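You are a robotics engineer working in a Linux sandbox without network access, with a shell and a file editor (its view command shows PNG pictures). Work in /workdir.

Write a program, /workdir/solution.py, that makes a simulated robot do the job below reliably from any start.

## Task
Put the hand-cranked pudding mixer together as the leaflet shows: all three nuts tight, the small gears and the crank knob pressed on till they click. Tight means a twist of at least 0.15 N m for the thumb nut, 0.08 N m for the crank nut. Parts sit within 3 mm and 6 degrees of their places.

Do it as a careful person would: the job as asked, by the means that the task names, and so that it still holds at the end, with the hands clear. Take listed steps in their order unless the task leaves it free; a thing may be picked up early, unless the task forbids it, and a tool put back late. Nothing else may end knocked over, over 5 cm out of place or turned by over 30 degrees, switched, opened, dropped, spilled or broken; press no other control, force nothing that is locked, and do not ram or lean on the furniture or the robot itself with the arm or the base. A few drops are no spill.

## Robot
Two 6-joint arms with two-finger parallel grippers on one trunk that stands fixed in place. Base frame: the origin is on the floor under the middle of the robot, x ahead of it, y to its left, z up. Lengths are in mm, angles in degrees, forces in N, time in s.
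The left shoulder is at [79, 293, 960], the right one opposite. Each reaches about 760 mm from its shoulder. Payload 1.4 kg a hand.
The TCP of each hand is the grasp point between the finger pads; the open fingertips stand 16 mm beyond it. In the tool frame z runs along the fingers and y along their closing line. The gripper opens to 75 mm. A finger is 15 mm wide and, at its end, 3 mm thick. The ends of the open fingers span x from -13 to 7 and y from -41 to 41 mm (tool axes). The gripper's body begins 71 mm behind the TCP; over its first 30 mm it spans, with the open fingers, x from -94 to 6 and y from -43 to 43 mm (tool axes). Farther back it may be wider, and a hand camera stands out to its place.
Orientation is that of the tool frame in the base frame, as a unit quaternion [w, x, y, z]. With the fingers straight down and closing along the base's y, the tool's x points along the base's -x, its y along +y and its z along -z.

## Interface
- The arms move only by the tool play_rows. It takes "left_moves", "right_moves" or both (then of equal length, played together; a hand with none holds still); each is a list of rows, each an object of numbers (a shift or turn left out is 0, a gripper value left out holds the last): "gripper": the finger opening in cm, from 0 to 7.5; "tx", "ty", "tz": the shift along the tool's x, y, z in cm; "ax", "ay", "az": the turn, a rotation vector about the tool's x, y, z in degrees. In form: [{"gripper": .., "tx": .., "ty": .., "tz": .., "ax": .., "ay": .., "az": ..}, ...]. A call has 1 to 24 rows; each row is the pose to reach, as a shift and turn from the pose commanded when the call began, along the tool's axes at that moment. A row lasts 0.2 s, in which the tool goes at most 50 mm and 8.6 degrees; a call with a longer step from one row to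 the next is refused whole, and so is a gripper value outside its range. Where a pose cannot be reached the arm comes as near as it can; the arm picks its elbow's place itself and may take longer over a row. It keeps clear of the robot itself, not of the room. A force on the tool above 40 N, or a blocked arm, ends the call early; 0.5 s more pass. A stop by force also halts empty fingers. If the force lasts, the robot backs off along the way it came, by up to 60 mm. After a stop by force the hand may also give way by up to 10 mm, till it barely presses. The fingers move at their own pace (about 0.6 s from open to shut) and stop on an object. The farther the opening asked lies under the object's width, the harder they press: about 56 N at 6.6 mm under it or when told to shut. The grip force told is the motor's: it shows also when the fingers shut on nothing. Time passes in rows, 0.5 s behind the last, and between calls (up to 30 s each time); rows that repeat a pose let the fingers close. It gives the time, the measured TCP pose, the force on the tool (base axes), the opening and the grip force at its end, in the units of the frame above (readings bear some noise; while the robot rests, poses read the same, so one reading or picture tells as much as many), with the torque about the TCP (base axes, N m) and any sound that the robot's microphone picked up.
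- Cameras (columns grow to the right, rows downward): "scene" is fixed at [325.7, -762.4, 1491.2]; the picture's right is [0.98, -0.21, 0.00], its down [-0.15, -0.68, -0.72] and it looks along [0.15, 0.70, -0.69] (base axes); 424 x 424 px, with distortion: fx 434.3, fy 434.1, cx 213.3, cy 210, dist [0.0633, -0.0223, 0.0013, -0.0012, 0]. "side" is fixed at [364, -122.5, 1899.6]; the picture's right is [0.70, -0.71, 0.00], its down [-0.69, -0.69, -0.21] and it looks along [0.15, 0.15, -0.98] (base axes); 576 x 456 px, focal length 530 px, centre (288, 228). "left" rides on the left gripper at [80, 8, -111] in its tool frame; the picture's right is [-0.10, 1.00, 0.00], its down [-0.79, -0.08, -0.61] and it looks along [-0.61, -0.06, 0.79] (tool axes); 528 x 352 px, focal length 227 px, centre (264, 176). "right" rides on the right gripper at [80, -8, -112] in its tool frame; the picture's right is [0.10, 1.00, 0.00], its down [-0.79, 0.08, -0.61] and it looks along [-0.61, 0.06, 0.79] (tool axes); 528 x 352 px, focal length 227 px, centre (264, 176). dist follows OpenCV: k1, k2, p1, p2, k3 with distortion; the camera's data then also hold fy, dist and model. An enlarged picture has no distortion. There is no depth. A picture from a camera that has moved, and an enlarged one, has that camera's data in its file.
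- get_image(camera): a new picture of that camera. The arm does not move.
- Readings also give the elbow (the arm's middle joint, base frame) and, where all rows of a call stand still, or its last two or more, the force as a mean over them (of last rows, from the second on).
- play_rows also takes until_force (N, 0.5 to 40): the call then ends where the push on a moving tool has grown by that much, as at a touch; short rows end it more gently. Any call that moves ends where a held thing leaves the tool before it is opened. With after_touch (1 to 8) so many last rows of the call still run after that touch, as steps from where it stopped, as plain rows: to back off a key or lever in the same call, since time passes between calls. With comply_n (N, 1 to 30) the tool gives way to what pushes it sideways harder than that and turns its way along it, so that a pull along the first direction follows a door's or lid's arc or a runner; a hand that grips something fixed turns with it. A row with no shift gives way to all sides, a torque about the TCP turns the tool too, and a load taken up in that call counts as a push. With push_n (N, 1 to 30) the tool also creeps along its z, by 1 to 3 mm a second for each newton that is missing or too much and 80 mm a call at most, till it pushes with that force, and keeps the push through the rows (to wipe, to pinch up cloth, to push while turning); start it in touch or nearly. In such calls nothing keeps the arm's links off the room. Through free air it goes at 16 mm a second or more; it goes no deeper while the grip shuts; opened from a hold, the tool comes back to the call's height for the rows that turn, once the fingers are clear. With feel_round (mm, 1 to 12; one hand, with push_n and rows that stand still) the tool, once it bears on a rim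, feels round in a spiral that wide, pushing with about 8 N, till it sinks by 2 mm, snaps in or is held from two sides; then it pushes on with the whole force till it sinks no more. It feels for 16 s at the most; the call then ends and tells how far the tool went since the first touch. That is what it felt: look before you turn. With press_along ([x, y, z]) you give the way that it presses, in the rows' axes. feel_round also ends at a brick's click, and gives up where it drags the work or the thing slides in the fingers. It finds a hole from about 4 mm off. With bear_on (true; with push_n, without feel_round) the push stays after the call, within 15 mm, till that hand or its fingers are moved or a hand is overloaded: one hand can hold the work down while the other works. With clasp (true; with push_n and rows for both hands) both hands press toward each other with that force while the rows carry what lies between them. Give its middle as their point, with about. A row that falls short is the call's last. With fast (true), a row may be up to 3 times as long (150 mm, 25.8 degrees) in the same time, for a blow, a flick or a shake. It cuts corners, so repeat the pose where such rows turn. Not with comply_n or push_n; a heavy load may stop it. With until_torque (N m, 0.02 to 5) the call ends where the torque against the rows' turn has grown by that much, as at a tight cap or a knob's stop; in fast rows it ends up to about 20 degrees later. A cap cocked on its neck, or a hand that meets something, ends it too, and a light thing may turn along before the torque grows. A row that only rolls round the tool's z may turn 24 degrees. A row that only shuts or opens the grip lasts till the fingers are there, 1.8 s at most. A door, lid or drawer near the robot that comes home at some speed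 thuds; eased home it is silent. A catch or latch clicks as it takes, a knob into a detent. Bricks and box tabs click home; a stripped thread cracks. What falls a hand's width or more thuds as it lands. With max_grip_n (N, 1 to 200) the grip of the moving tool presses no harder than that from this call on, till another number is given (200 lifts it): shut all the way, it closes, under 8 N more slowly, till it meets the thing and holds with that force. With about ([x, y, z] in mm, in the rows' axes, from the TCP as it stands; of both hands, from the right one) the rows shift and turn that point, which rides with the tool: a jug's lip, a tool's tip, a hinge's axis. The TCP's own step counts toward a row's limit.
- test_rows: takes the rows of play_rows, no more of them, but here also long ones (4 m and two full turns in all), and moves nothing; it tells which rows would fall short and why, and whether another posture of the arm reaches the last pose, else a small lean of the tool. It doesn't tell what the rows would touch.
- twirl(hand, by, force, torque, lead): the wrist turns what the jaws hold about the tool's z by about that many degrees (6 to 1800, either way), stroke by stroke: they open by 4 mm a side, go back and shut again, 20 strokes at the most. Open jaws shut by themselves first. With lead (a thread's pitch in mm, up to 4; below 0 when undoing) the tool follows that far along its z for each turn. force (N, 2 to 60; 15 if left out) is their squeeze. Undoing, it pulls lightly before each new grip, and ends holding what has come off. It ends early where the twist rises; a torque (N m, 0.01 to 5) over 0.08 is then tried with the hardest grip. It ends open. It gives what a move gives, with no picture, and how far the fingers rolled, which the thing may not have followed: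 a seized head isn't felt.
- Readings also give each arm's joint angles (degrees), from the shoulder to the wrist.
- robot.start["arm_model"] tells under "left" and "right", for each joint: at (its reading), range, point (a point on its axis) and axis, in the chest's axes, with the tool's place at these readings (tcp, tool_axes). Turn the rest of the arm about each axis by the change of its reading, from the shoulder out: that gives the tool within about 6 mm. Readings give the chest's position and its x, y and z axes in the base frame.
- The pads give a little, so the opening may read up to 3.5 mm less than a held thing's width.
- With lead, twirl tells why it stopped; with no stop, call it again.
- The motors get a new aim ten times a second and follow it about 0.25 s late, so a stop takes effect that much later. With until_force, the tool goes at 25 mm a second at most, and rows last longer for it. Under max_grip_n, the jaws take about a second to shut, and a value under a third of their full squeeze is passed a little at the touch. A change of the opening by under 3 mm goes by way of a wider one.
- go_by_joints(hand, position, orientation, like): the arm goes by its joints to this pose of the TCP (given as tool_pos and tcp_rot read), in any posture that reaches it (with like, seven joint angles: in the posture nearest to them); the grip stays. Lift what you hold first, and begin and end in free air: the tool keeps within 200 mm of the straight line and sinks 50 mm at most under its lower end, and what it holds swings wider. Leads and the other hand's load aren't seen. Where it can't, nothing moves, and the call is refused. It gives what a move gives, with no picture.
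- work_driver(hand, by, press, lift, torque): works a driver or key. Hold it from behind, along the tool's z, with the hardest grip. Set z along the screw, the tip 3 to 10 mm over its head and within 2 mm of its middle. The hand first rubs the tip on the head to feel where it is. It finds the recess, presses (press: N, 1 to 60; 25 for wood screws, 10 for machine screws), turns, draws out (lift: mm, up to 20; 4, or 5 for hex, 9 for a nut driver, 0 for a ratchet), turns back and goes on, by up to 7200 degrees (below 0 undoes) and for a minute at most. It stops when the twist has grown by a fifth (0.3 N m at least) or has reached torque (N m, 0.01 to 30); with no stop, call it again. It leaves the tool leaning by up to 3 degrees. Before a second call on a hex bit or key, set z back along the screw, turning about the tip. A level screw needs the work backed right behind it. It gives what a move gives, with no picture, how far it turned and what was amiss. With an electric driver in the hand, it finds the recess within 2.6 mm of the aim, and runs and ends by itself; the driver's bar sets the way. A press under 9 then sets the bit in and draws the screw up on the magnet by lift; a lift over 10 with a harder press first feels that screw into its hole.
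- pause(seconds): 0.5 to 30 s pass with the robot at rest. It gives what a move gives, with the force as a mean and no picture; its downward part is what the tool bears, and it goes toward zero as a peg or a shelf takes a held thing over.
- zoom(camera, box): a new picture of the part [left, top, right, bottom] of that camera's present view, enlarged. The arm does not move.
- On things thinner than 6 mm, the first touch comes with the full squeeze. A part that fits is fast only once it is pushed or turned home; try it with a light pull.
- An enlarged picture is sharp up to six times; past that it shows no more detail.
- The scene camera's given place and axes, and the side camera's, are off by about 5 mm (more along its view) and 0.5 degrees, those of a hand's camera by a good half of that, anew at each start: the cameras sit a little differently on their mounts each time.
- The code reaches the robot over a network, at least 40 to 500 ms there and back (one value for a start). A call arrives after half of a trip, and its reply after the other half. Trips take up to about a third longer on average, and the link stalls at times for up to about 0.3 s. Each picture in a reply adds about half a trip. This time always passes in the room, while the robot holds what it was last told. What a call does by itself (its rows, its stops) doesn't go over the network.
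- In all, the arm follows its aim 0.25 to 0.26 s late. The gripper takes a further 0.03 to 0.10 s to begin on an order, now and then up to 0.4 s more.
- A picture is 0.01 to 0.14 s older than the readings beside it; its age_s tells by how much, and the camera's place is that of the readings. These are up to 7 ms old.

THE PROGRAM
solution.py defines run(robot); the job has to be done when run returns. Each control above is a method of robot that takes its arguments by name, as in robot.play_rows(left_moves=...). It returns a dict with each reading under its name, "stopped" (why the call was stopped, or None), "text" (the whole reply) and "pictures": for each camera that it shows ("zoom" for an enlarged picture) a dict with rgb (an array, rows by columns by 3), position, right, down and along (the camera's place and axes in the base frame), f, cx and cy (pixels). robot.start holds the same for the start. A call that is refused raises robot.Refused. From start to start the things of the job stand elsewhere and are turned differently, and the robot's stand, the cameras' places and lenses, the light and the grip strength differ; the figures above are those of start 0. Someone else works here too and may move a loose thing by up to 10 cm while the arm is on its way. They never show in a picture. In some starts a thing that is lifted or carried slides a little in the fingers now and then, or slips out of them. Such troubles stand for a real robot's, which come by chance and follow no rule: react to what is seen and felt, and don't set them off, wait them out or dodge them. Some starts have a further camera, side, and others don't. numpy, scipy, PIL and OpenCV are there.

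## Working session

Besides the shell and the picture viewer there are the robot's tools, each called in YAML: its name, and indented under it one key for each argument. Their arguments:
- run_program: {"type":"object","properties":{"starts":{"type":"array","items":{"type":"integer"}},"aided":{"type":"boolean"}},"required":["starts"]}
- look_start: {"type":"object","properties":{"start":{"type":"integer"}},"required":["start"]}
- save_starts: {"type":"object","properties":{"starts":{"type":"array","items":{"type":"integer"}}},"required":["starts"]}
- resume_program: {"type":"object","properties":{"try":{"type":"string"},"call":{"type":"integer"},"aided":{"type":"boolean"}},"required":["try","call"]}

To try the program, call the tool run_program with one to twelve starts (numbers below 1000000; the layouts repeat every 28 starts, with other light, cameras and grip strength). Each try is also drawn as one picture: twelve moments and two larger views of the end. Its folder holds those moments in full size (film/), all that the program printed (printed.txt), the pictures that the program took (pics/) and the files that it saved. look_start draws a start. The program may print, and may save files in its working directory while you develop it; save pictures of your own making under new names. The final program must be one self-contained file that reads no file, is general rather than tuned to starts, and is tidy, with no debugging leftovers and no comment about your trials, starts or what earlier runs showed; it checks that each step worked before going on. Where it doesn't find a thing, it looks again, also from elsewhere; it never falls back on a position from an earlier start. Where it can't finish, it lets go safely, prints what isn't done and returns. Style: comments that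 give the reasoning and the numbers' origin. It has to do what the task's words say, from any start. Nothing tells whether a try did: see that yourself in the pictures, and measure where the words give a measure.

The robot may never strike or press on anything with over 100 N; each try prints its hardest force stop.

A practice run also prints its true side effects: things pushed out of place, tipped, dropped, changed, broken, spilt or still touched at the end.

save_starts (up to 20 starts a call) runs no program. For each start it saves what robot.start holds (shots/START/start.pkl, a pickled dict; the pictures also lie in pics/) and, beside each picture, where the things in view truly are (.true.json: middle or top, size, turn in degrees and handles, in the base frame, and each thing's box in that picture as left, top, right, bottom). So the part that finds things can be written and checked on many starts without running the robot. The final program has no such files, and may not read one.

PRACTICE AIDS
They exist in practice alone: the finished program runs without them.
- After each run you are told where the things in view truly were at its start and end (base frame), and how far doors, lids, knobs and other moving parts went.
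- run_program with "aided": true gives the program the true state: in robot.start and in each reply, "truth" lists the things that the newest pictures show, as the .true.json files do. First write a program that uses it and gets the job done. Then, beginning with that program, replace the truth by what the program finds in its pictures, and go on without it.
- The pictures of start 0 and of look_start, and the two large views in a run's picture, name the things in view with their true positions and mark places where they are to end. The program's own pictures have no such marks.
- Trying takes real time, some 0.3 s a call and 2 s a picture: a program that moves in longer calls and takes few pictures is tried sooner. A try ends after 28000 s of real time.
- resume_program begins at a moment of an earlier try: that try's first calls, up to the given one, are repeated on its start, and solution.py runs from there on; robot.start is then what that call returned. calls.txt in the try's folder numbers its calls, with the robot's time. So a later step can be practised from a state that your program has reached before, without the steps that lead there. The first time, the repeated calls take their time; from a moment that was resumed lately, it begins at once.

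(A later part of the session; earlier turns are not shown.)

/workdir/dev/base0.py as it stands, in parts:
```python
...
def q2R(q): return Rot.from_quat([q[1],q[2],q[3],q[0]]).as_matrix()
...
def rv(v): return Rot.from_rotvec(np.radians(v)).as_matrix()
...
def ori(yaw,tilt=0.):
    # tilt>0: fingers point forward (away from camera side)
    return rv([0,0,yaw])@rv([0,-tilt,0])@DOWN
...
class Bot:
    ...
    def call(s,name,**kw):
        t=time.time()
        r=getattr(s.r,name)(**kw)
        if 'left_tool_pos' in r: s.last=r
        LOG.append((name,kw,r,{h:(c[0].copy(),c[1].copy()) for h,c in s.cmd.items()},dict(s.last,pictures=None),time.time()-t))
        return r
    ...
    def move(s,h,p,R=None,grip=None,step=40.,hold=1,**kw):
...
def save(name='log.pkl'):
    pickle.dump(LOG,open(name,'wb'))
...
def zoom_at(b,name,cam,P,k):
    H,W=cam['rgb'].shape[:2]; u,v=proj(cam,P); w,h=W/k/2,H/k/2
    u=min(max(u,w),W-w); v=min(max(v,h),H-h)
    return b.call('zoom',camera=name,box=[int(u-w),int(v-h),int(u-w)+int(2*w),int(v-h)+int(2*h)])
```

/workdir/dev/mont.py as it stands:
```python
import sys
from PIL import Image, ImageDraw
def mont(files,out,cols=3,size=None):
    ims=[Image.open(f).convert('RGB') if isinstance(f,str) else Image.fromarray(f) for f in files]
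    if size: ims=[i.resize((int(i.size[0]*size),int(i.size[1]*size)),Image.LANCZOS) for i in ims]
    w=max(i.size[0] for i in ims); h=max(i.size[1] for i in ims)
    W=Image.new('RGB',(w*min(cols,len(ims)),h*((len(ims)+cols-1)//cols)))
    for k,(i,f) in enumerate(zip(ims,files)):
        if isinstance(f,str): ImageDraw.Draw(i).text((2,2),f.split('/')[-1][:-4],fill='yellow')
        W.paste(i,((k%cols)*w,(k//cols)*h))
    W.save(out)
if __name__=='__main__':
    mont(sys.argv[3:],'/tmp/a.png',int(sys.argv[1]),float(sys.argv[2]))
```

View /tmp/a.png

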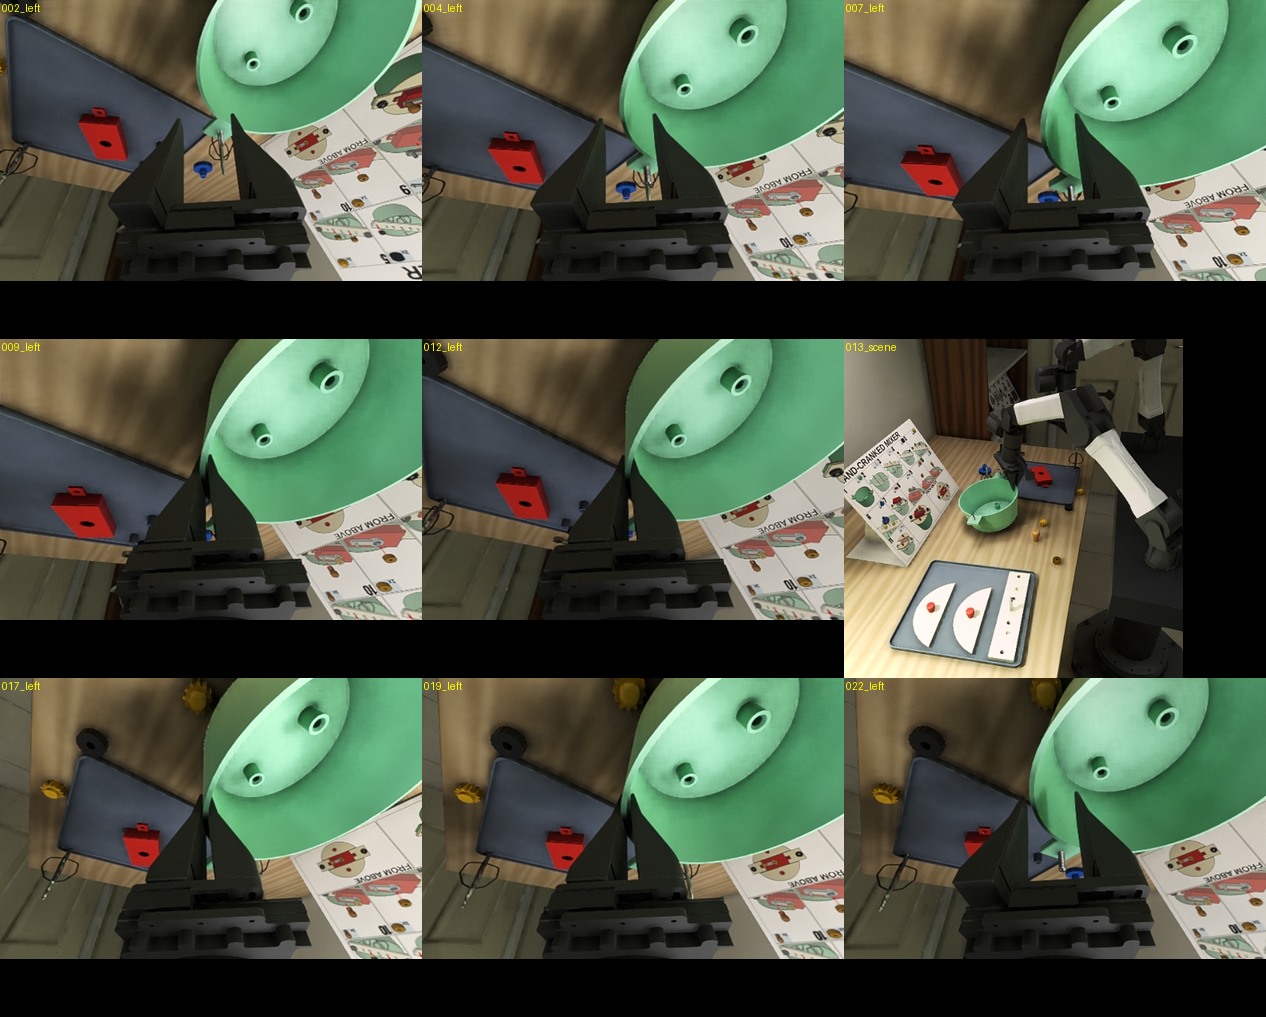

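```bash
cd /workdir; cat > /tmp/m.py <<'EOF'
import pickle, numpy as np
import sys; sys.path.insert(0,'dev')
from base0 import *
for s in range(0,20,2):
    d=pickle.load(open(f'shots/{s}/start.pkl','rb'))
    for h in('left','right'):
        p=d['pictures'][h]; R=q2R(d[h+'_tcp_rot'])
        print(s,h,p['rgb'].shape,p['f'],p['cx'],p['cy'],[k for k in p if k in('dist','fy')],np.round(R.T@(p['position']-d[h+'_tool_pos']),1),np.round(R.T@p['along'],3),np.round(R.T@p['right'],3))
# zero-configuration geometry
def fk_from(m,q):
    T=np.eye(4); out=[]
    for a,p,ax,qq in zip(m['at'],m['point'],m['axis'],q):
        if np.linalg.norm(ax)<.5: continue
        out.append((T[:3,:3]@p+T[:3,3],T[:3,:3]@ax))
        R=rv(np.array(ax)/np.linalg.norm(ax)*(qq-a)); M=np.eye(4); M[:3,:3]=R; M[:3,3]=p-R@p; T=T@M
    return out,T[:3,:3]@m['tcp']+T[:3,3],T[:3,:3]@np.array(m['tool_axes']).T
for s in (0,4):
  d=pickle.load(open(f'shots/{s}/start.pkl','rb'))
  for h in('left','right'):
    o,t,R=fk_from(d['arm_model'][h],[0,0,0,90,90,90,0])
    print(h,[(np.round(a,1).tolist(),np.round(b,3).tolist()) for a,b in o],np.round(t,1),np.round(R,3).tolist())
EOF
python3 /tmp/m.py
cat > dev/kin0.py <<'EOF'
class Kin:
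    def __init__(s,m,chest):
        k=[0,1,3,4,5,6]
        s.at=np.array(m['at'])[k]; s.pt=np.array(m['point'])[k]+chest; s.ax=np.array(m['axis'])[k]; s.ax/=np.linalg.norm(s.ax,axis=1)[:,None]
        s.rng=np.array(m['range'])[k]; s.tcp=np.array(m['tcp'])+chest; s.R=Rot.from_matrix(np.array(m['tool_axes']).T).as_matrix()
    def fk(s,q):
        R=np.eye(3); t=np.zeros(3); P=[];A=[]
        for i in range(6):
            P.append(R@s.pt[i]+t); A.append(R@s.ax[i])
            M=rv(s.ax[i]*(q[i]-s.at[i])); t=t+R@(s.pt[i]-M@s.pt[i]); R=R@M
        return R@s.tcp+t,R@s.R,np.array(P),np.array(A)
    def ik(s,p,R,q=(0,40,80,50,90,0)):
        q=np.array(q,float)
        for it in range(40):
            t,M,P,A=s.fk(q); e=np.r_[p-t,200*Rot.from_matrix(R@M.T).as_rotvec()]
            if np.linalg.norm(e)<.05: return q
            J=np.c_[np.cross(A,t-P),200*A].T
            d=np.degrees(np.linalg.solve(J.T@J+25*np.eye(6),J.T@e)); d*=min(1,25/np.abs(d).max())
            q=np.clip(q+d,np.maximum(s.rng[:,0]+2,[-999,-999,24,-999,-999,-999]),s.rng[:,1]-2)
        return None
EOF
cat dev/base0.py dev/kin0.py - > solution.py <<'EOF'
def run(robot):
    b=Bot(robot); rng=np.random.default_rng(int(abs(robot.start['left_tool_pos'][0])*10))
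    T=robot.start['truth']; bowl=[t for t in T if 'bowl' in t['name']][0]; B=np.array(bowl['centre'])
    try:
        for h,sg in(('left',1),('right',-1)): b.move(h,[230,sg*480,960],ori(sg*40))
        s=robot.start['pictures']
        for n in('scene','side'):
            if n in s:
                zoom_at(b,n,s[n],B,3.2); b.call('get_image',camera=n)
        for h,sg in(('left',1),('right',-1)):
            K=Kin(robot.start['arm_model'][h],np.array([0,0,960.])); n=0
            while n<22:
                p=np.array([rng.uniform(280,620),B[1]+rng.uniform(-230,230),rng.uniform(880,1000)])
                R=ori(rng.uniform(-90,90),rng.uniform(-10,45))@rv([rng.uniform(-8,8),0,0])
                if p[1]*sg<-120 or K.ik(p,R) is None: continue
                c=p+R@[80,0,-111]; al=R@[-.61,0,.79]; dn=R@[-.79,0,-.61]; d=B+[0,0,10]-c
                if c[2]<900 or d@al<150: continue
                u,v=d@R[:,1]/(d@al),d@dn/(d@al)
                if abs(u)>.65 or not -.55<v<-.05: continue
                n+=1
                r=b.move(h,p,R,hold=3)
                cam=b.call('get_image',camera=h)['pictures'][h]
                zoom_at(b,h,cam,B+[0,0,10],np.clip(d@al/150,1.5,3))
            b.move(h,[230,sg*480,960],ori(sg*40))
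    finally: save()
EOF
```

```text
0 left (352, 528, 3) 227.3 264.0 176.0 [] [  81.     7.6 -112.2] [-0.609 -0.061  0.791] [-0.1    0.995  0.   ]
0 right (352, 528, 3) 227.3 264.0 176.0 [] [  79.7   -7.  -112.1] [-0.609  0.06   0.791] [ 0.096  0.995 -0.001]
2 left (352, 528, 3) 227.3 264.0 176.0 [] [  79.2    7.7 -112.3] [-0.609 -0.062  0.791] [-0.098  0.995  0.002]
2 right (352, 528, 3) 227.3 264.0 176.0 [] [  80.9   -8.2 -111.8] [-0.609  0.058  0.791] [0.096 0.995 0.   ]
4 left (352, 528, 3) 227.3 264.0 176.0 [] [  80.2    7.3 -112.1] [-0.61  -0.061  0.79 ] [-0.098  0.995  0.001]
4 right (352, 528, 3) 227.3 264.0 176.0 [] [  80.7   -7.5 -112. ] [-0.608  0.058  0.792] [0.097 0.995 0.002]
6 left (352, 528, 3) 227.3 264.0 176.0 [] [  80.7    8.2 -111.9] [-0.61 -0.06  0.79] [-0.098  0.995 -0.   ]
6 right (352, 528, 3) 227.3 264.0 176.0 [] [  79.4   -8.1 -111.6] [-0.609  0.058  0.791] [0.098 0.995 0.002]
8 left (352, 528, 3) 227.3 264.0 176.0 [] [  80.3    8.5 -112. ] [-0.609 -0.059  0.791] [-0.098  0.995 -0.001]
8 right (352, 528, 3) 227.3 264.0 176.0 [] [  79.2   -7.8 -111.8] [-0.609  0.059  0.791] [ 0.096  0.995 -0.   ]
10 left (352, 528, 3) 227.3 264.0 176.0 [] [  79.4    7.4 -112.1] [-0.609 -0.059  0.791] [-0.097  0.995 -0.   ]
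10 right (352, 528, 3) 227.3 264.0 176.0 [] [  80.9   -8.1 -111.9] [-0.608  0.059  0.791] [0.097 0.995 0.   ]
12 left (352, 528, 3) 227.3 264.0 176.0 [] [  81.     8.2 -112.2] [-0.611 -0.058  0.789] [-0.095  0.996 -0.001]
12 right (352, 528, 3) 227.3 264.0 176.0 [] [  78.8   -7.4 -112.1] [-0.609  0.058  0.791] [0.097 0.995 0.002]
14 left (352, 528, 3) 227.3 264.0 176.0 [] [  79.3    7.9 -112.3] [-0.609 -0.059  0.791] [-0.098  0.995 -0.001]
14 right (352, 528, 3) 227.3 264.0 176.0 [] [  80.5   -8.5 -112.2] [-0.609  0.058  0.791] [ 0.095  0.995 -0.   ]
16 left (352, 528, 3) 227.3 264.0 176.0 [] [  80.     8.1 -111.7] [-0.61  -0.058  0.791] [-0.096  0.995 -0.001]
16 right (352, 528, 3) 227.3 264.0 176.0 [] [  79.5   -8.6 -111.9] [-0.609  0.059  0.791] [0.098 0.995 0.001]
18 left (352, 528, 3) 227.3 264.0 176.0 [] [  79.4    8.1 -112. ] [-0.609 -0.06   0.791] [-0.098  0.995 -0.   ]
18 right (352, 528, 3) 227.3 264.0 176.0 [] [  80.4   -8.7 -111.8] [-0.61   0.061  0.79 ] [ 0.098  0.995 -0.001]
left [([60.0, 300.0, -40.9], [0.0, 0.0, -1.0]), ([80.0, 299.9, -0.0], [-0.0, 1.0, 0.0]), ([80.0, 300.0, 263.9], [-0.0, 1.0, -0.0]), ([325.0, 300.0, 323.9], [-0.0, 1.0, -0.0]), ([364.5, 300.0, 249.9], [1.0, 0.0, -0.0]), ([325.0, 300.0, 214.6], [0.0, -0.0, 1.0])] [281.  300.   83.7] [[-1.0, -0.0, -0.0], [-0.0, 1.0, 0.0], [0.0, 0.0, -1.0]]
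right [([60.0, -300.0, -40.9], [0.0, 0.0, 1.0]), ([80.0, -300.0, -0.0], [-0.0, 1.0, 0.0]), ([79.9, -299.9, 264.0], [-0.0, 1.0, 0.0]), ([325.0, -299.9, 324.0], [-0.0, 1.0, 0.0]), ([364.5, -299.9, 250.0], [-1.0, -0.0, -0.0]), ([325.0, -300.0, 214.7], [0.0, -0.0, -1.0])] [ 280.9 -300.    83.8] [[-1.0, -0.0, 0.0], [-0.0, 1.0, -0.0], [-0.0, -0.0, -1.0]]
left [([60.0, 300.0, -40.9], [0.0, 0.0, -1.0]), ([80.0, 300.0, -0.0], [0.0, 1.0, 0.0]), ([80.0, 300.0, 264.0], [0.0, 1.0, 0.0]), ([325.0, 300.0, 324.0], [0.0, 1.0, 0.0]), ([364.5, 300.0, 250.0], [1.0, -0.0, 0.0]), ([325.0, 300.0, 214.7], [0.0, 0.0, 1.0])] [281.  300.   83.7] [[-1.0, 0.0, -0.0], [0.0, 1.0, -0.0], [0.0, -0.0, -1.0]]
right [([60.0, -300.0, -40.9], [0.0, 0.0, 1.0]), ([80.0, -300.0, 0.0], [-0.0, 1.0, 0.0]), ([80.0, -300.0, 264.0], [-0.0, 1.0, 0.0]), ([325.0, -300.0, 324.0], [-0.0, 1.0, 0.0]), ([364.5, -300.0, 250.0], [-1.0, -0.0, 0.0]), ([325.0, -300.0, 214.7], [0.0, -0.0, -1.0])] [ 281.  -299.9   83.7] [[-1.0, 0.0, 0.0], [0.0, 1.0, -0.0], [-0.0, -0.0, -1.0]]
```

run_program:
  starts: [2,5,8,9,10,15]
  aided: true

```text
start 2: the program ran to its end; ended at 171 s after 140 calls; force stops 0; side effects: none; picture: runs/006_start2/film.png
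truly, at the start (base frame, mm): mixer bowl middle [549.0, 99.0, 776.0], turned -90.0 degrees; wire beater middle [616.0, -82.0, 772.0], turned -59.0 degrees; wire beater middle [322.0, -326.0, 776.0], turned -131.0 degrees; gear bridge middle [382.0, 428.0, 751.0], turned -85.0 degrees; large gear middle [673.0, -215.0, 737.0], turned -26.0 degrees; gear cover middle [442.0, -217.0, 735.0], turned 117.0 degrees; crank arm middle [591.0, -408.0, 731.0], turned -11.0 degrees; splash lid middle [476.0, 469.0, 738.0], turned -85.0 degrees; splash lid middle [574.0, 477.0, 738.0], turned -85.0 degrees; small gear middle [280.0, -150.0, 728.0], turned 27.0 degrees; small gear middle [375.0, 66.0, 728.0], turned -178.0 degrees; thumb nut middle [570.0, -307.0, 731.0], turned -76.0 degrees; thumb nut middle [308.0, -41.0, 727.0], turned 119.0 degrees; crank nut middle [304.0, 227.0, 726.0], turned 118.0 degrees; crank knob middle [383.0, 146.0, 738.0], turned -130.0 degrees; grey gear tray middle [448.0, -196.0, 732.0], turned -90.0 degrees
truly, at the end (base frame, mm): mixer bowl middle [549.0, 99.0, 776.0], turned -90.0 degrees; wire beater middle [616.0, -82.0, 772.0], turned -59.0 degrees; wire beater middle [322.0, -326.0, 776.0], turned -131.0 degrees; gear bridge middle [382.0, 428.0, 751.0], turned -85.0 degrees; large gear middle [673.0, -215.0, 737.0], turned -26.0 degrees; gear cover middle [442.0, -217.0, 735.0], turned 117.0 degrees; crank arm middle [591.0, -408.0, 731.0], turned -11.0 degrees; splash lid middle [476.0, 469.0, 738.0], turned -85.0 degrees; splash lid middle [574.0, 477.0, 738.0], turned -85.0 degrees; small gear middle [280.0, -150.0, 728.0], turned 27.0 degrees; small gear middle [375.0, 66.0, 728.0], turned -178.0 degrees; thumb nut middle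 [570.0, -307.0, 731.0], turned -76.0 degrees; thumb nut middle [308.0, -41.0, 727.0], turned 119.0 degrees; crank nut middle [304.0, 227.0, 726.0], turned 118.0 degrees; crank knob middle [383.0, 146.0, 738.0], turned -130.0 degrees; grey lid tray middle [487.0, 437.0, 726.0], turned -85.0 degrees

start 5: the program ran to its end; ended at 147 s after 140 calls; force stops 0; side effects: none; picture: runs/006_start5/film.png
truly, at the start (base frame, mm): mixer bowl middle [540.0, 208.0, 776.0], turned -90.0 degrees; wire beater middle [625.0, -167.0, 772.0], turned 39.0 degrees; wire beater middle [537.0, -288.0, 772.0], turned -15.0 degrees; gear bridge middle [312.0, 511.0, 751.0], turned -90.0 degrees; large gear middle [386.0, 232.0, 737.0], turned 88.0 degrees; gear cover middle [448.0, -51.0, 735.0], turned -90.0 degrees; crank arm middle [446.0, -261.0, 731.0], turned 159.0 degrees; splash lid middle [409.0, 542.0, 738.0], turned -90.0 degrees; splash lid middle [507.0, 542.0, 738.0], turned -90.0 degrees; small gear middle [383.0, -58.0, 732.0], turned 97.0 degrees; small gear middle [400.0, 105.0, 728.0], turned 94.0 degrees; thumb nut middle [360.0, -204.0, 731.0], turned -86.0 degrees; thumb nut middle [300.0, 173.0, 727.0], turned 173.0 degrees; crank knob middle [400.0, 288.0, 738.0], turned 33.0 degrees; grey lid tray middle [417.0, 510.0, 726.0], turned -90.0 degrees; grey gear tray middle [448.0, -96.0, 732.0], turned -90.0 degrees
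truly, at the end (base frame, mm): mixer bowl middle [540.0, 208.0, 776.0], turned -90.0 degrees; wire beater middle [625.0, -167.0, 772.0], turned 39.0 degrees; wire beater middle [537.0, -288.0, 772.0], turned -15.0 degrees; gear bridge middle [312.0, 511.0, 751.0], turned -90.0 degrees; large gear middle [386.0, 232.0, 737.0], turned 88.0 degrees; gear cover middle [448.0, -51.0, 735.0], turned -90.0 degrees; crank arm middle [446.0, -261.0, 731.0], turned 159.0 degrees; splash lid middle [409.0, 542.0, 738.0], turned -90.0 degrees; splash lid middle [507.0, 542.0, 738.0], turned -90.0 degrees; small gear middle [383.0, -58.0, 732.0], turned 97.0 degrees; small gear middle [400.0, 105.0, 728.0], turned 94.0 degrees; thumb nut middle [360.0, -204.0, 731.0], turned -86.0 degrees; thumb nut middle [300.0, 173.0, 727.0], turned 173.0 degrees; crank nut middle [551.0, 402.0, 730.0], turned 166.0 degrees; crank knob middle [400.0, 288.0, 738.0], turned 33.0 degrees; grey lid tray middle [417.0, 510.0, 726.0], turned -90.0 degrees

start 8: the program ran to its end; ended at 144 s after 140 calls; force stops 0; side effects: none; picture: runs/006_start8/film.png
truly, at the start (base frame, mm): mixer bowl middle [548.0, 44.0, 776.0], turned -90.0 degrees; wire beater middle [690.0, -293.0, 772.0], turned 150.0 degrees; wire beater middle [284.0, -270.0, 772.0], turned -146.0 degrees; gear bridge middle [339.0, 329.0, 751.0], turned -86.0 degrees; large gear middle [646.0, -195.0, 737.0], turned 177.0 degrees; gear cover middle [443.0, -297.0, 735.0], turned 83.0 degrees; crank arm middle [453.0, -410.0, 731.0], turned 171.0 degrees; splash lid middle [434.0, 368.0, 738.0], turned -86.0 degrees; splash lid middle [532.0, 376.0, 738.0], turned -86.0 degrees; small gear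 middle [619.0, -261.0, 728.0], turned 17.0 degrees; small gear middle [375.0, -368.0, 732.0], turned 88.0 degrees; thumb nut middle [302.0, -4.0, 727.0], turned 70.0 degrees; thumb nut middle [361.0, -438.0, 727.0], turned 99.0 degrees; crank nut middle [324.0, 53.0, 726.0], turned 33.0 degrees; crank knob middle [400.0, -43.0, 738.0], turned -13.0 degrees; grey gear tray middle [448.0, -246.0, 732.0], turned -90.0 degrees
truly, at the end (base frame, mm): mixer bowl middle [548.0, 44.0, 776.0], turned -90.0 degrees; wire beater middle [690.0, -293.0, 772.0], turned 150.0 degrees; wire beater middle [284.0, -270.0, 772.0], turned -146.0 degrees; gear bridge middle [339.0, 329.0, 751.0], turned -86.0 degrees; large gear middle [646.0, -195.0, 737.0], turned 177.0 degrees; gear cover middle [443.0, -297.0, 735.0], turned 83.0 degrees; crank arm middle [453.0, -410.0, 731.0], turned 171.0 degrees; splash lid middle [434.0, 368.0, 738.0], turned -86.0 degrees; splash lid middle [532.0, 376.0, 738.0], turned -86.0 degrees; small gear middle [619.0, -261.0, 728.0], turned 17.0 degrees; small gear middle [375.0, -368.0, 732.0], turned 88.0 degrees; thumb nut middle [302.0, -4.0, 727.0], turned 70.0 degrees; thumb nut middle [361.0, -438.0, 727.0], turned 99.0 degrees; crank nut middle [324.0, 53.0, 726.0], turned 33.0 degrees; crank knob middle [400.0, -43.0, 738.0], turned -13.0 degrees; grey lid tray middle [444.0, 337.0, 726.0], turned -86.0 degrees

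start 9: the program ran to its end; ended at 146 s after 140 calls; force stops 0; side effects: none; picture: runs/006_start9/film.png
truly, at the start (base frame, mm): mixer bowl middle [548.0, 144.0, 776.0], turned -90.0 degrees; wire beater middle [278.0, -175.0, 772.0], turned -96.0 degrees; wire beater middle [602.0, -286.0, 772.0], turned 134.0 degrees; gear bridge middle [323.0, 428.0, 751.0], turned -85.0 degrees; large gear middle [326.0, 154.0, 737.0], turned -65.0 degrees; gear cover middle [443.0, -131.0, 735.0], turned -93.0 degrees; crank arm middle [382.0, 73.0, 731.0], turned 13.0 degrees; splash lid middle [418.0, 467.0, 738.0], turned -85.0 degrees; splash lid middle [515.0, 476.0, 738.0], turned -85.0 degrees; small gear middle [321.0, 16.0, 728.0], turned -173.0 degrees; small gear middle [388.0, -312.0, 728.0], turned -46.0 degrees; thumb nut middle [375.0, -110.0, 731.0], turned 51.0 degrees; thumb nut middle [503.0, -332.0, 727.0], turned 124.0 degrees; crank nut middle [413.0, 232.0, 726.0], turned -13.0 degrees; crank knob middle [654.0, 333.0, 738.0], turned -17.0 degrees; grey gear tray middle [448.0, -146.0, 732.0], turned -90.0 degrees
truly, at the end (base frame, mm): mixer bowl middle [548.0, 144.0, 776.0], turned -90.0 degrees; wire beater middle [278.0, -175.0, 772.0], turned -96.0 degrees; wire beater middle [602.0, -286.0, 772.0], turned 134.0 degrees; gear bridge middle [323.0, 428.0, 751.0], turned -85.0 degrees; large gear middle [326.0, 154.0, 737.0], turned -65.0 degrees; gear cover middle [443.0, -131.0, 735.0], turned -93.0 degrees; crank arm middle [382.0, 73.0, 731.0], turned 13.0 degrees; splash lid middle [418.0, 467.0, 738.0], turned -85.0 degrees; splash lid middle [515.0, 476.0, 738.0], turned -85.0 degrees; small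 gear middle [321.0, 16.0, 728.0], turned -173.0 degrees; small gear middle [388.0, -312.0, 728.0], turned -46.0 degrees; thumb nut middle [375.0, -110.0, 731.0], turned 51.0 degrees; thumb nut middle [503.0, -332.0, 727.0], turned 124.0 degrees; crank nut middle [413.0, 232.0, 726.0], turned -13.0 degrees; crank knob middle [654.0, 333.0, 738.0], turned -17.0 degrees; grey lid tray middle [428.0, 436.0, 726.0], turned -85.0 degrees

start 10: the program ran to its end; ended at 153 s after 140 calls; force stops 0; side effects: none; picture: runs/006_start10/film.png
truly, at the start (base frame, mm): mixer bowl middle [548.0, 144.0, 776.0], turned -90.0 degrees; wire beater middle [598.0, -143.0, 772.0], turned 42.0 degrees; wire beater middle [552.0, -58.0, 776.0], turned 100.0 degrees; gear bridge middle [363.0, 431.0, 751.0], turned -84.0 degrees; large gear middle [628.0, -30.0, 737.0], turned -11.0 degrees; gear cover middle [443.0, -92.0, 735.0], turned -90.0 degrees; crank arm middle [499.0, -228.0, 735.0], turned 80.0 degrees; splash lid middle [456.0, 474.0, 738.0], turned -84.0 degrees; splash lid middle [554.0, 485.0, 738.0], turned -84.0 degrees; small gear middle [294.0, 195.0, 728.0], turned -62.0 degrees; small gear middle [662.0, -229.0, 728.0], turned 80.0 degrees; thumb nut middle [404.0, 198.0, 727.0], turned 148.0 degrees; thumb nut middle [574.0, -308.0, 727.0], turned -80.0 degrees; crank nut middle [334.0, 142.0, 726.0], turned 135.0 degrees; crank knob middle [270.0, 349.0, 738.0], turned 44.0 degrees; grey lid tray middle [467.0, 443.0, 726.0], turned -84.0 degrees
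truly, at the end (base frame, mm): mixer bowl middle [548.0, 144.0, 776.0], turned -90.0 degrees; wire beater middle [598.0, -143.0, 772.0], turned 42.0 degrees; wire beater middle [552.0, -58.0, 776.0], turned 100.0 degrees; gear bridge middle [363.0, 431.0, 751.0], turned -84.0 degrees; large gear middle [628.0, -30.0, 737.0], turned -11.0 degrees; gear cover middle [443.0, -92.0, 735.0], turned -90.0 degrees; crank arm middle [499.0, -228.0, 735.0], turned 80.0 degrees; splash lid middle [456.0, 474.0, 738.0], turned -84.0 degrees; splash lid middle [554.0, 485.0, 738.0], turned -84.0 degrees; small gear middle [294.0, 195.0, 728.0], turned -62.0 degrees; small gear middle [662.0, -229.0, 728.0], turned 80.0 degrees; thumb nut middle [404.0, 198.0, 727.0], turned 148.0 degrees; thumb nut middle [574.0, -308.0, 727.0], turned -80.0 degrees; crank nut middle [334.0, 142.0, 726.0], turned 135.0 degrees; crank knob middle [270.0, 349.0, 738.0], turned 44.0 degrees; grey lid tray middle [467.0, 443.0, 726.0], turned -84.0 degrees

start 15: the program ran to its end; ended at 138 s after 140 calls; force stops 0; side effects: none; picture: runs/006_start15/film.png
truly, at the start (base frame, mm): mixer bowl middle [553.0, 47.0, 776.0], turned -89.0 degrees; wire beater middle [383.0, -345.0, 776.0], turned -42.0 degrees; wire beater middle [417.0, -270.0, 776.0], turned -123.0 degrees; gear bridge middle [328.0, 351.0, 751.0], turned -92.0 degrees; large gear middle [672.0, -269.0, 737.0], turned 113.0 degrees; gear cover middle [361.0, -53.0, 731.0], turned 7.0 degrees; crank arm middle [444.0, -170.0, 735.0], turned 47.0 degrees; splash lid middle [426.0, 380.0, 738.0], turned -92.0 degrees; splash lid middle [524.0, 376.0, 738.0], turned -92.0 degrees; small gear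 middle [276.0, -328.0, 728.0], turned 10.0 degrees; small gear middle [566.0, -412.0, 728.0], turned -37.0 degrees; thumb nut middle [251.0, -227.0, 727.0], turned -135.0 degrees; thumb nut middle [490.0, -410.0, 727.0], turned -158.0 degrees; crank nut middle [665.0, 358.0, 726.0], turned -19.0 degrees; crank knob middle [627.0, 304.0, 738.0], turned -101.0 degrees; grey gear tray middle [448.0, -246.0, 732.0], turned -90.0 degrees
truly, at the end (base frame, mm): mixer bowl middle [553.0, 47.0, 776.0], turned -89.0 degrees; wire beater middle [383.0, -345.0, 776.0], turned -42.0 degrees; wire beater middle [417.0, -270.0, 776.0], turned -123.0 degrees; gear bridge middle [328.0, 351.0, 751.0], turned -92.0 degrees; large gear middle [672.0, -269.0, 737.0], turned 113.0 degrees; gear cover middle [361.0, -53.0, 731.0], turned 7.0 degrees; crank arm middle [444.0, -170.0, 735.0], turned 47.0 degrees; splash lid middle [426.0, 380.0, 738.0], turned -92.0 degrees; splash lid middle [524.0, 376.0, 738.0], turned -92.0 degrees; small gear middle [276.0, -328.0, 728.0], turned 10.0 degrees; small gear middle [566.0, -412.0, 728.0], turned -37.0 degrees; thumb nut middle [251.0, -227.0, 727.0], turned -135.0 degrees; thumb nut middle [490.0, -410.0, 727.0], turned -158.0 degrees; crank nut middle [665.0, 358.0, 726.0], turned -19.0 degrees; crank knob middle [627.0, 304.0, 738.0], turned -101.0 degrees; grey lid tray middle [433.0, 348.0, 726.0], turned -92.0 degrees
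```

```bash
cd /workdir; ls runs; du -sh runs/*|tail -3
```

```text
002_start0
003_start0
004_start0
005_start2
006_start10
006_start15
006_start2
006_start5
006_start8
006_start9
81M	runs/006_start5
83M	runs/006_start8
81M	runs/006_start9
```

```bash
cd /workdir; cat > src/10_math.py <<'EOF'
import math
import zlib

import cv2
import numpy as np
from scipy.optimize import least_squares
from scipy.spatial import ConvexHull
from scipy.spatial.transform import Rotation

# ======================================================================================
# Poses: 4 x 4 matrices, mm and degrees
# ======================================================================================

UP = np.array([0.0, 0.0, 1.0])


def rot(vector):
    """Rotation matrix of a rotation vector in degrees."""
    return cv2.Rodrigues(np.radians(np.asarray(vector, float)))[0]


def rot_vector(R):
    return np.degrees(Rotation.from_matrix(R[:3, :3]).as_rotvec())


def pose(place=(0, 0, 0), R=None):
    T = np.eye(4)
    T[:3, 3] = place
    if R is not None:
        T[:3, :3] = R
    return T


def upright(place, yaw=0.0):
    return pose(place, rot([0, 0, yaw]))


def inv(T):
    return pose(-T[:3, :3].T @ T[:3, 3], T[:3, :3].T)


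def apply(T, points):
    return np.asarray(points, float) @ T[:3, :3].T + T[:3, 3]


def shifted(T, shift):
    return pose(T[:3, 3] + shift, T[:3, :3])


def nudged(T, step):
    """T shifted by step[:3] and turned about its own origin by step[3:] (outer axes)."""
    return pose(T[:3, 3] + step[:3], rot(step[3:]) @ T[:3, :3])


def gap(A, B):
    """The step for which nudged(B, step) is A."""
    return np.r_[A[:3, 3] - B[:3, 3], rot_vector(A[:3, :3] @ B[:3, :3].T)]


def yaw_of(T):
    return math.degrees(math.atan2(T[1, 0], T[0, 0]))


def lean_of(T):
    return math.degrees(math.acos(np.clip(T[2, 2], -1, 1)))


def wrap(angle, period=360.0):
    return (angle + period / 2) % period - period / 2


def heading(angle):
    return np.array([math.cos(math.radians(angle)), math.sin(math.radians(angle)), 0.0])


def norm(vector):
    return float(np.linalg.norm(vector))


def unit(vectors):
    return vectors / (np.linalg.norm(vectors, axis=-1, keepdims=True) + 1e-12)


EOF
cat > src/20_shape.py <<'EOF'
# ======================================================================================
# Shapes: the edges that a thing shows, and the convex solids with which it hides edges
# ======================================================================================

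def ring(radius, count=24, at=(0, 0), start=0.0):
    angles = np.radians(start) + np.arange(count) * 2 * math.pi / count
    return np.c_[np.cos(angles), np.sin(angles)] * radius + at


def box(x0, x1, y0, y1):
    return np.array([[x0, y0], [x1, y0], [x1, y1], [x0, y1]], float)


def at_height(outline, z):
    return np.c_[outline, np.full(len(outline), z)]


class Shape:
    """Origin: the middle of the foot; z up. `pitch` is the spacing of the edge samples."""

    SKIN = 0.25     # solids are shrunk by this, so that they don't hide their own edges

    def __init__(self, pitch=1.0):
        self.pitch = pitch
        self.points, self.tangents, self.weights = np.zeros((0, 3)), np.zeros((0, 3)), np.zeros(0)
        self.rods = []          # round bodies: their outline depends on the view
        self.solids = []        # (planes, middle, radius)
        self.corners = np.zeros((0, 3))

    def _add(self, points, tangents, weight):
        self.points = np.r_[self.points, points]
        self.tangents = np.r_[self.tangents, np.broadcast_to(unit(tangents), points.shape)]
        self.weights = np.r_[self.weights, np.full(len(points), weight)]

    def _steps(self, length, least=1, pitch=None):
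        count = max(least, round(length / (pitch or self.pitch)))
        return (np.arange(count)[:, None] + 0.5) / count

    def line(self, a, b, weight=1.0):
        a, b = np.array(a, float), np.array(b, float)
        self._add(a + self._steps(norm(b - a)) * (b - a), b - a, weight)

    def loop(self, outline, z, weight=1.0):
        corners = at_height(outline, z)
        for a, b in zip(corners, np.roll(corners, -1, 0)):
            self.line(a, b, weight)

    def circle(self, radius, z, at=(0, 0), weight=1.0, arc=(0, 360)):
        span = math.radians(arc[1] - arc[0])
        angles = math.radians(arc[0]) + span * self._steps(span * radius, 16)[:, 0]
        c, s = np.cos(angles), np.sin(angles)
        self._add(at_height(np.c_[c, s] * radius + at, z), np.c_[-s, c, 0 * c], weight)

    def solid(self, corners):
        planes = np.unique(ConvexHull(corners).equations.round(5), axis=0)
        planes[:, 3] += self.SKIN
        middle = (corners.min(0) + corners.max(0)) / 2
        self.solids.append((planes, middle, np.linalg.norm(corners - middle, axis=1).max()))
        self.corners = np.r_[self.corners, corners]

    def prism(self, outline, z0, z1, top=1.0, foot=0.5, side=0.5, filled=True):
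        """An outline drawn upward; the numbers weigh its edges (0 leaves them out)."""
        for z, weight in ((z1, top), (z0, foot)):
            if weight:
                self.loop(outline, z, weight)
        for corner in outline if side else ():
            self.line([*corner, z0], [*corner, z1], side)
        if filled:
            self.solid(np.r_[at_height(outline, z0), at_height(outline, z1)])

    def cone(self, r0, z0, r1, z1, at=(0, 0), top=1.0, foot=0.5, side=1.0, filled=True):
        for radius, z, weight in ((r1, z1, top), (r0, z0, foot)):
            if weight:
                self.circle(radius, z, at, weight)
        if side:
            self.rod([*at, z0], r0, [*at, z1], r1, side)
        if filled:
            count = 32 if r0 > 10 else 16
            self.solid(np.r_[at_height(ring(r0, count, at), z0), at_height(ring(r1, count, at), z1)])

    def rod(self, a, ra, b, rb, weight=1.0):
        self.rods.append((np.array(a, float), ra, np.array(b, float), rb, weight))

    def edges(self, eye):
        """Points, tangents and weights of all edges as seen from `eye` (own frame)."""
        points, tangents, weights = [self.points], [self.tangents], [self.weights]
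        for a, ra, b, rb, weight in self.rods:
            length = norm(b - a)
            axis = (b - a) / length
            along = (eye - a) @ axis
            toward = eye - a - along * axis
            cosine = (ra + (rb - ra) * along / length) / (norm(toward) + 1e-9)
            if abs(cosine) > 0.95:      # seen end-on, it has no straight outline
                continue
            toward = unit(toward)
            steps = self._steps(length, 3)
            for sine in np.array([1, -1]) * math.sqrt(1 - cosine ** 2):
                out = cosine * toward + sine * np.cross(axis, toward)
                p, q = a + ra * out, b + rb * out
                points.append(p + steps * (q - p))
                tangents.append(np.tile(unit(q - p), (len(steps), 1)))
                weights.append(np.full(len(steps), weight))
        return np.concatenate(points), np.concatenate(tangents), np.concatenate(weights)

    def hides(self, eye, points, grow=0.0):
        """Which of the points lie behind or in the solids, seen from `eye` (own frame)."""
        hidden = np.zeros(len(points), bool)
        rays = points - eye
        lengths = np.linalg.norm(rays, axis=1)
        for planes, middle, radius in self.solids:
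            nearest = np.clip(rays @ (middle - eye) / lengths ** 2, 0, 1)
            miss = np.linalg.norm(rays * nearest[:, None] - (middle - eye), axis=1)
            near = np.flatnonzero(~hidden & (miss < radius + 2 * grow))
            if len(near):
                rate = rays[near] @ planes[:, :3].T + 1e-9
                cross = (grow - planes[:, 3] - planes[:, :3] @ eye) / rate
                enter = np.where(rate < 0, cross, 0).max(1)
                leave = np.where(rate > 0, cross, 1).min(1)
                hidden[near] = np.maximum(enter, 0) < np.minimum(leave, 1)
        return hidden


EOF
cat > src/30_view.py <<'EOF'
# ======================================================================================
# Pictures, and fitting shapes to their edges
# ======================================================================================

def sample(image, pixels):
    grid = np.asarray(pixels, np.float32).reshape(len(pixels), -1, 2)
    values = cv2.remap(image, grid, None, cv2.INTER_LINEAR, borderMode=cv2.BORDER_REPLICATE)
    return values.reshape(np.shape(pixels)[:-1] + image.shape[2:])


class View:
    """A picture with the pose T of its camera (x right, y down, z along the view)."""

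    def __init__(self, picture, T=None, cover=()):
        self.rgb = np.asarray(picture["rgb"])
        self.size = np.array(self.rgb.shape[1::-1])
        self.f = float(picture["f"])
        self.centre = np.array([picture["cx"], picture["cy"]]) - 0.5     # pixel middles
        self.T = camera_pose(picture) if T is None else T
        self.cover = list(cover)        # (shape, pose in the camera's frame): the own hand
        self._blurred = {}

    @property
    def eye(self):
        return self.T[:3, 3]

    def local(self, points):
        return (points - self.eye) @ self.T[:3, :3]

    def pixels(self, points):
        local = self.local(np.asarray(points, float))
        return self.f * local[..., :2] / np.maximum(local[..., 2:], 1.0) + self.centre

    def rays(self, pixels):
        flat = (np.asarray(pixels, float) - self.centre) / self.f
        return np.concatenate([flat, np.ones_like(flat[..., :1])], -1) @ self.T[:3, :3].T

    def on_plane(self, pixels, z):
        rays = self.rays(pixels)
        return self.eye + rays * (z - self.eye[2]) / np.minimum(rays[..., 2:], -1e-3)

    def scale(self, point):
        """Pixels to the mm at that point."""
        return self.f / max(self.local(np.asarray(point, float))[2], 40.0)

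    def shows(self, points, things=(), margin=3):
        """Which points are in the picture and not behind the hand or the (shape, pose) things."""
        pixels = self.pixels(points)
        shown = ((pixels > margin) & (pixels < self.size - 1 - margin)).all(1)
        shown &= self.local(points)[:, 2] > 20
        blockers = [(shape, self.T @ T, 1.2) for shape, T in self.cover]
        for shape, T, grow in blockers + [(shape, T, 0.0) for shape, T in things]:
            back = inv(T)
            shown[shown] = ~shape.hides(apply(back, self.eye), apply(back, points[shown]), grow)
        return shown

    def blurred(self, sigma):
        if sigma not in self._blurred:
            self._blurred[sigma] = cv2.GaussianBlur(self.rgb.astype(np.float32), (0, 0), sigma)
        return self._blurred[sigma]

    def outline(self, shape, T, things=()):
        """The shape's visible edge samples (own frame): points, tangents, weights."""
        points, tangents, weights = shape.edges(apply(inv(T), self.eye))
        shown = self.shows(apply(T, points), [(shape, T), *things])
        return points[shown], tangents[shown], weights[shown]

    def across(self, points, tangents):
        """Pixels of edge points, and unit vectors across the edge there."""
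        pixels = self.pixels(points)
        along = unit(self.pixels(points + 0.1 * tangents) - pixels)
        return pixels, np.stack([-along[..., 1], along[..., 0]], -1)

    def steps_near(self, pixels, normals, reach, keep=4):
        """The strongest colour steps within `reach` pixels across each edge sample.

        Returns their offsets in pixels and their strengths (0 to 1). Strength is contrast
        relative to the brightness there, so that shade and sunlight count alike."""
        stride = max(1, round(reach / 14))
        offsets = np.arange(-math.ceil(reach / stride) - 2, math.ceil(reach / stride) + 3) * stride
        line = pixels[:, None] + offsets[:, None] * normals[:, None]
        along = np.stack([normals[:, 1], -normals[:, 0]], 1)[:, None] * 1.5 * stride
        image = self.blurred(0.7 * stride)
        before, middle, after = (sample(image, line + k * along) for k in (-1, 0, 1))
        profile = (before + middle + after) / 3
        slope = np.linalg.norm(profile[:, 2:] - profile[:, :-2], axis=2)
        askew = np.linalg.norm(after - before, axis=2)[:, 1:-1] / 1.5
        contrast = np.maximum(slope - askew, 0) / (profile[:, 1:-1].mean(2) + 25)
        left, peak, right = slope[:, :-2], slope[:, 1:-1], slope[:, 2:]
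        strength = contrast[:, 1:-1] ** 2 / (contrast[:, 1:-1] ** 2 + 0.12 ** 2)
        strength *= (peak >= left) & (peak > right)
        place = offsets[2:-2] + stride * (right - left) / (2 * np.maximum(2 * peak - left - right, 1e-3))
        best = np.argsort(-strength, 1)[:, :keep]
        return np.take_along_axis(place, best, 1), np.take_along_axis(strength, best, 1)


def camera_pose(picture):
    axes = np.c_[picture["right"], picture["down"], picture["along"]]
    return pose(picture["position"], Rotation.from_matrix(axes).as_matrix())


class Fit:
    """A fitted pose T, the share `score` of its visible edges that the pictures bear out,
    their length `seen` in mm, and the information matrix `info` (mm, degrees) of T."""

    def __init__(self, T, score=0.0, seen=0.0, info=None):
        self.T, self.score, self.seen = T, score, seen
        self.info = np.zeros((6, 6)) if info is None else info


def edge_terms(view, shape, T, things, reach):
    """For the visible samples: how each moves across its edge per step of T (pixels), the
    picture's steps near it, their strengths, the sample's weight, and pixels to the mm."""
    points, tangents, weights = view.outline(shape, T, things)
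    if len(points) < 4:
        return None
    points = apply(T, points)
    pixels, normals = view.across(points, tangents @ T[:3, :3].T)
    local = view.local(points)
    scale = view.f / local[:, 2]
    sway = np.c_[normals, -(normals * local[:, :2]).sum(1) / local[:, 2]] * scale[:, None]
    sway = sway @ view.T[:3, :3].T
    rows = np.c_[sway, np.radians(np.cross(points - T[:3, 3], sway))]
    offsets, strengths = view.steps_near(pixels, normals, max(3.0, reach * np.median(scale)))
    return rows, offsets, strengths, weights, scale


def fit(views, shape, T, spread, things=(), reach=2.0, anchor=None):
    """Draw the shape from pose T onto the edges in the views.

    `spread` holds six standard deviations (or their covariance) round `anchor` (T if left
    out); `reach` is how far in mm the edges may lie from where T puts them."""
    spread = np.asarray(spread, float)
    prior = np.linalg.inv(spread) if spread.ndim == 2 else np.diag(spread ** -2.0)
    anchor = T if anchor is None else anchor
    reaches = [reach]
    while reaches[-1] > 0.7:
        reaches.append(reaches[-1] / 2.2)
    for reach in reaches + reaches[-1:]:
        terms = [t for t in (edge_terms(v, shape, T, things, reach) for v in views) if t]
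        if not terms:
            return Fit(T)
        rows, offsets, strengths, weights, scale = map(np.concatenate, zip(*terms))
        step, pull = np.zeros(6), gap(anchor, T)
        for width in (0.6, 0.5, 0.4, 0.3, 0.3, 0.3):
            # Each sample is shared among its steps by their nearness; 0.15 stands for "none".
            sigma = np.maximum(width * reach * scale, 0.7)
            miss = offsets - (rows @ step)[:, None]
            like = strengths * np.exp(-0.5 * (miss / sigma[:, None]) ** 2)
            share = like / (like.sum(1, keepdims=True) + 0.15) * (weights / sigma ** 2)[:, None]
            info = rows.T @ (rows * share.sum(1)[:, None])
            step = np.linalg.solve(info + prior, rows.T @ (share * offsets).sum(1) + prior @ pull)
        T = nudged(T, step)
    miss = (offsets - (rows @ step)[:, None]) / np.maximum(0.3 * scale, 0.9)[:, None]
    borne = (strengths * np.exp(-0.5 * miss ** 2)).max(1)
    return Fit(T, float(borne @ weights / weights.sum()), weights.sum() * shape.pitch, info)


EOF
cat > dev/lib.py <<'EOF'
import glob, pickle, json, sys, os
_src=''.join(open(f).read() for f in sorted(glob.glob('/workdir/src/*.py')))
exec(compile(_src,'src','exec'))
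from PIL import Image, ImageDraw
sys.path.insert(0,'/workdir/dev')
from mont import mont
def draw(view,items,up=1,things=(),gain=1.0):
    im=np.clip(view.rgb*float(gain),0,255).astype(np.uint8)
    im=cv2.resize(im,None,fx=up,fy=up,interpolation=cv2.INTER_CUBIC)
    for k,(shape,T) in enumerate(items):
        p,t,w=view.outline(shape,T,list(things)+[i for j,i in enumerate(items) if j!=k])
        if len(p)==0: continue
        for u in (view.pixels(apply(T,p))+.5)*up-.5:
            cv2.circle(im,(int(round(u[0]*16)),int(round(u[1]*16))),8*(up>1)+4,[(255,0,255),(255,255,0),(0,255,255)][k%3],-1,cv2.LINE_AA,4)
    return im
def quat_pose(p,q): return pose(p,Rotation.from_quat([q[1],q[2],q[3],q[0]]).as_matrix())
def topview(view,T,z,ext,res,gain=1.):
    xs=np.arange(ext[0],ext[1],res); ys=np.arange(ext[3],ext[2],-res)
    X,Y=np.meshgrid(xs,ys); P=apply(T,np.stack([X,Y,0*X+z],-1))
    return np.clip(sample(view.rgb,view.pixels(P))*float(gain),0,255).astype(np.uint8)
EOF
cat > dev/shapes0.py <<'EOF'
def bowl_shape(R=95.5,H=88,Ri=92.5,Rb=75,Rf=72.5,zf=4,sx=33,sr=8,sz=22,sh=5.5,sh2=3.8,sd=2,ew=20,ex=126,ez0=80,ez1=88,tx=110,tr=4,tz=112):
    s=Shape(2.5)
    s.cone(Rb,0,R,H,foot=.5,filled=False)
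    s.circle(Ri,H); s.circle(Rf,zf)
    o0,o1,i0,i1=ring(Rb,32),ring(R,32),ring(Rf+1,32),ring(Ri+1,32)
    for k in range(32):
        j=[k,(k+1)%32]; s.solid(np.r_[at_height(o0[j],0),at_height(o1[j],H),at_height(i0[j],zf),at_height(i1[j],H)])
    s.solid(np.r_[at_height(o0,0),at_height(i0,zf)])
    s.pitch=1.2
    for g in(-1,1):
        s.cone(sr,zf,sr,sz,(g*sx,0),foot=.3); s.circle(sh,sz,(g*sx,0)); s.circle(sh2,sz-sd,(g*sx,0),.5)
        x0=math.sqrt(R*R-ew*ew)
        s.solid(np.r_[at_height(box(g*x0,g*ex,-ew,ew),ez0),at_height(box(g*x0,g*ex,-ew,ew),ez1)])
        for z in(ez0,ez1):
            s.line([g*ex,-ew+2,z],[g*ex,ew-2,z],.5)
            for y in(-ew,ew): s.line([g*(x0+2),y,z],[g*(ex-2),y,z],.5)
        s.cone(tr,ez1,tr,tz-1,(g*tx,0),top=0,foot=0); s.circle(tr-1,tz,(g*tx,0),.5)
    return s
EOF
cat > /tmp/m.py <<'EOF'
exec(open('/workdir/dev/lib.py').read()); exec(open('/workdir/dev/shapes0.py').read())
ims=[]; B=bowl_shape()
for s in (2,5,9):
    L=pickle.load(open(f'runs/006_start{s}/log.pkl','rb'))
    t=[t for t in L[0][2]['truth'] if 'bowl' in t['name']][0]; T=upright([*t['centre'][:2],720],t['yaw'])
    for l in L[1:8]:
        if l[0]=='zoom':
            v=View(l[2]['pictures']['zoom']); f=fit([v],B,T,[10,10,10,1,1,1],reach=15); print(f.score,np.round(gap(f.T,T),1))
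            ims.append(draw(v,[(B,f.T)],1))
mont(ims,'/tmp/a.png',3)
EOF
python3 /tmp/m.py
```

```text
0.4645422449121268 [  0.2 -12.6 -16.6  -0.4   0.5   0.1]
0.5151739060854978 [ 9.1 -0.3 -2.7  0.8 -1.8  0.5]
0.567169623622296 [ -2.7  13.  -12.7   0.4  -0.2   0.3]
0.5226108625464954 [  2.2  -2.5 -11.6   0.2  -1.8   1.5]
0.5317064341339393 [-0.1  7.   6.7  0.6 -1.  -0.5]
0.52219357303103 [  3.3   1.3 -12.3   0.7  -0.7   1.3]
```

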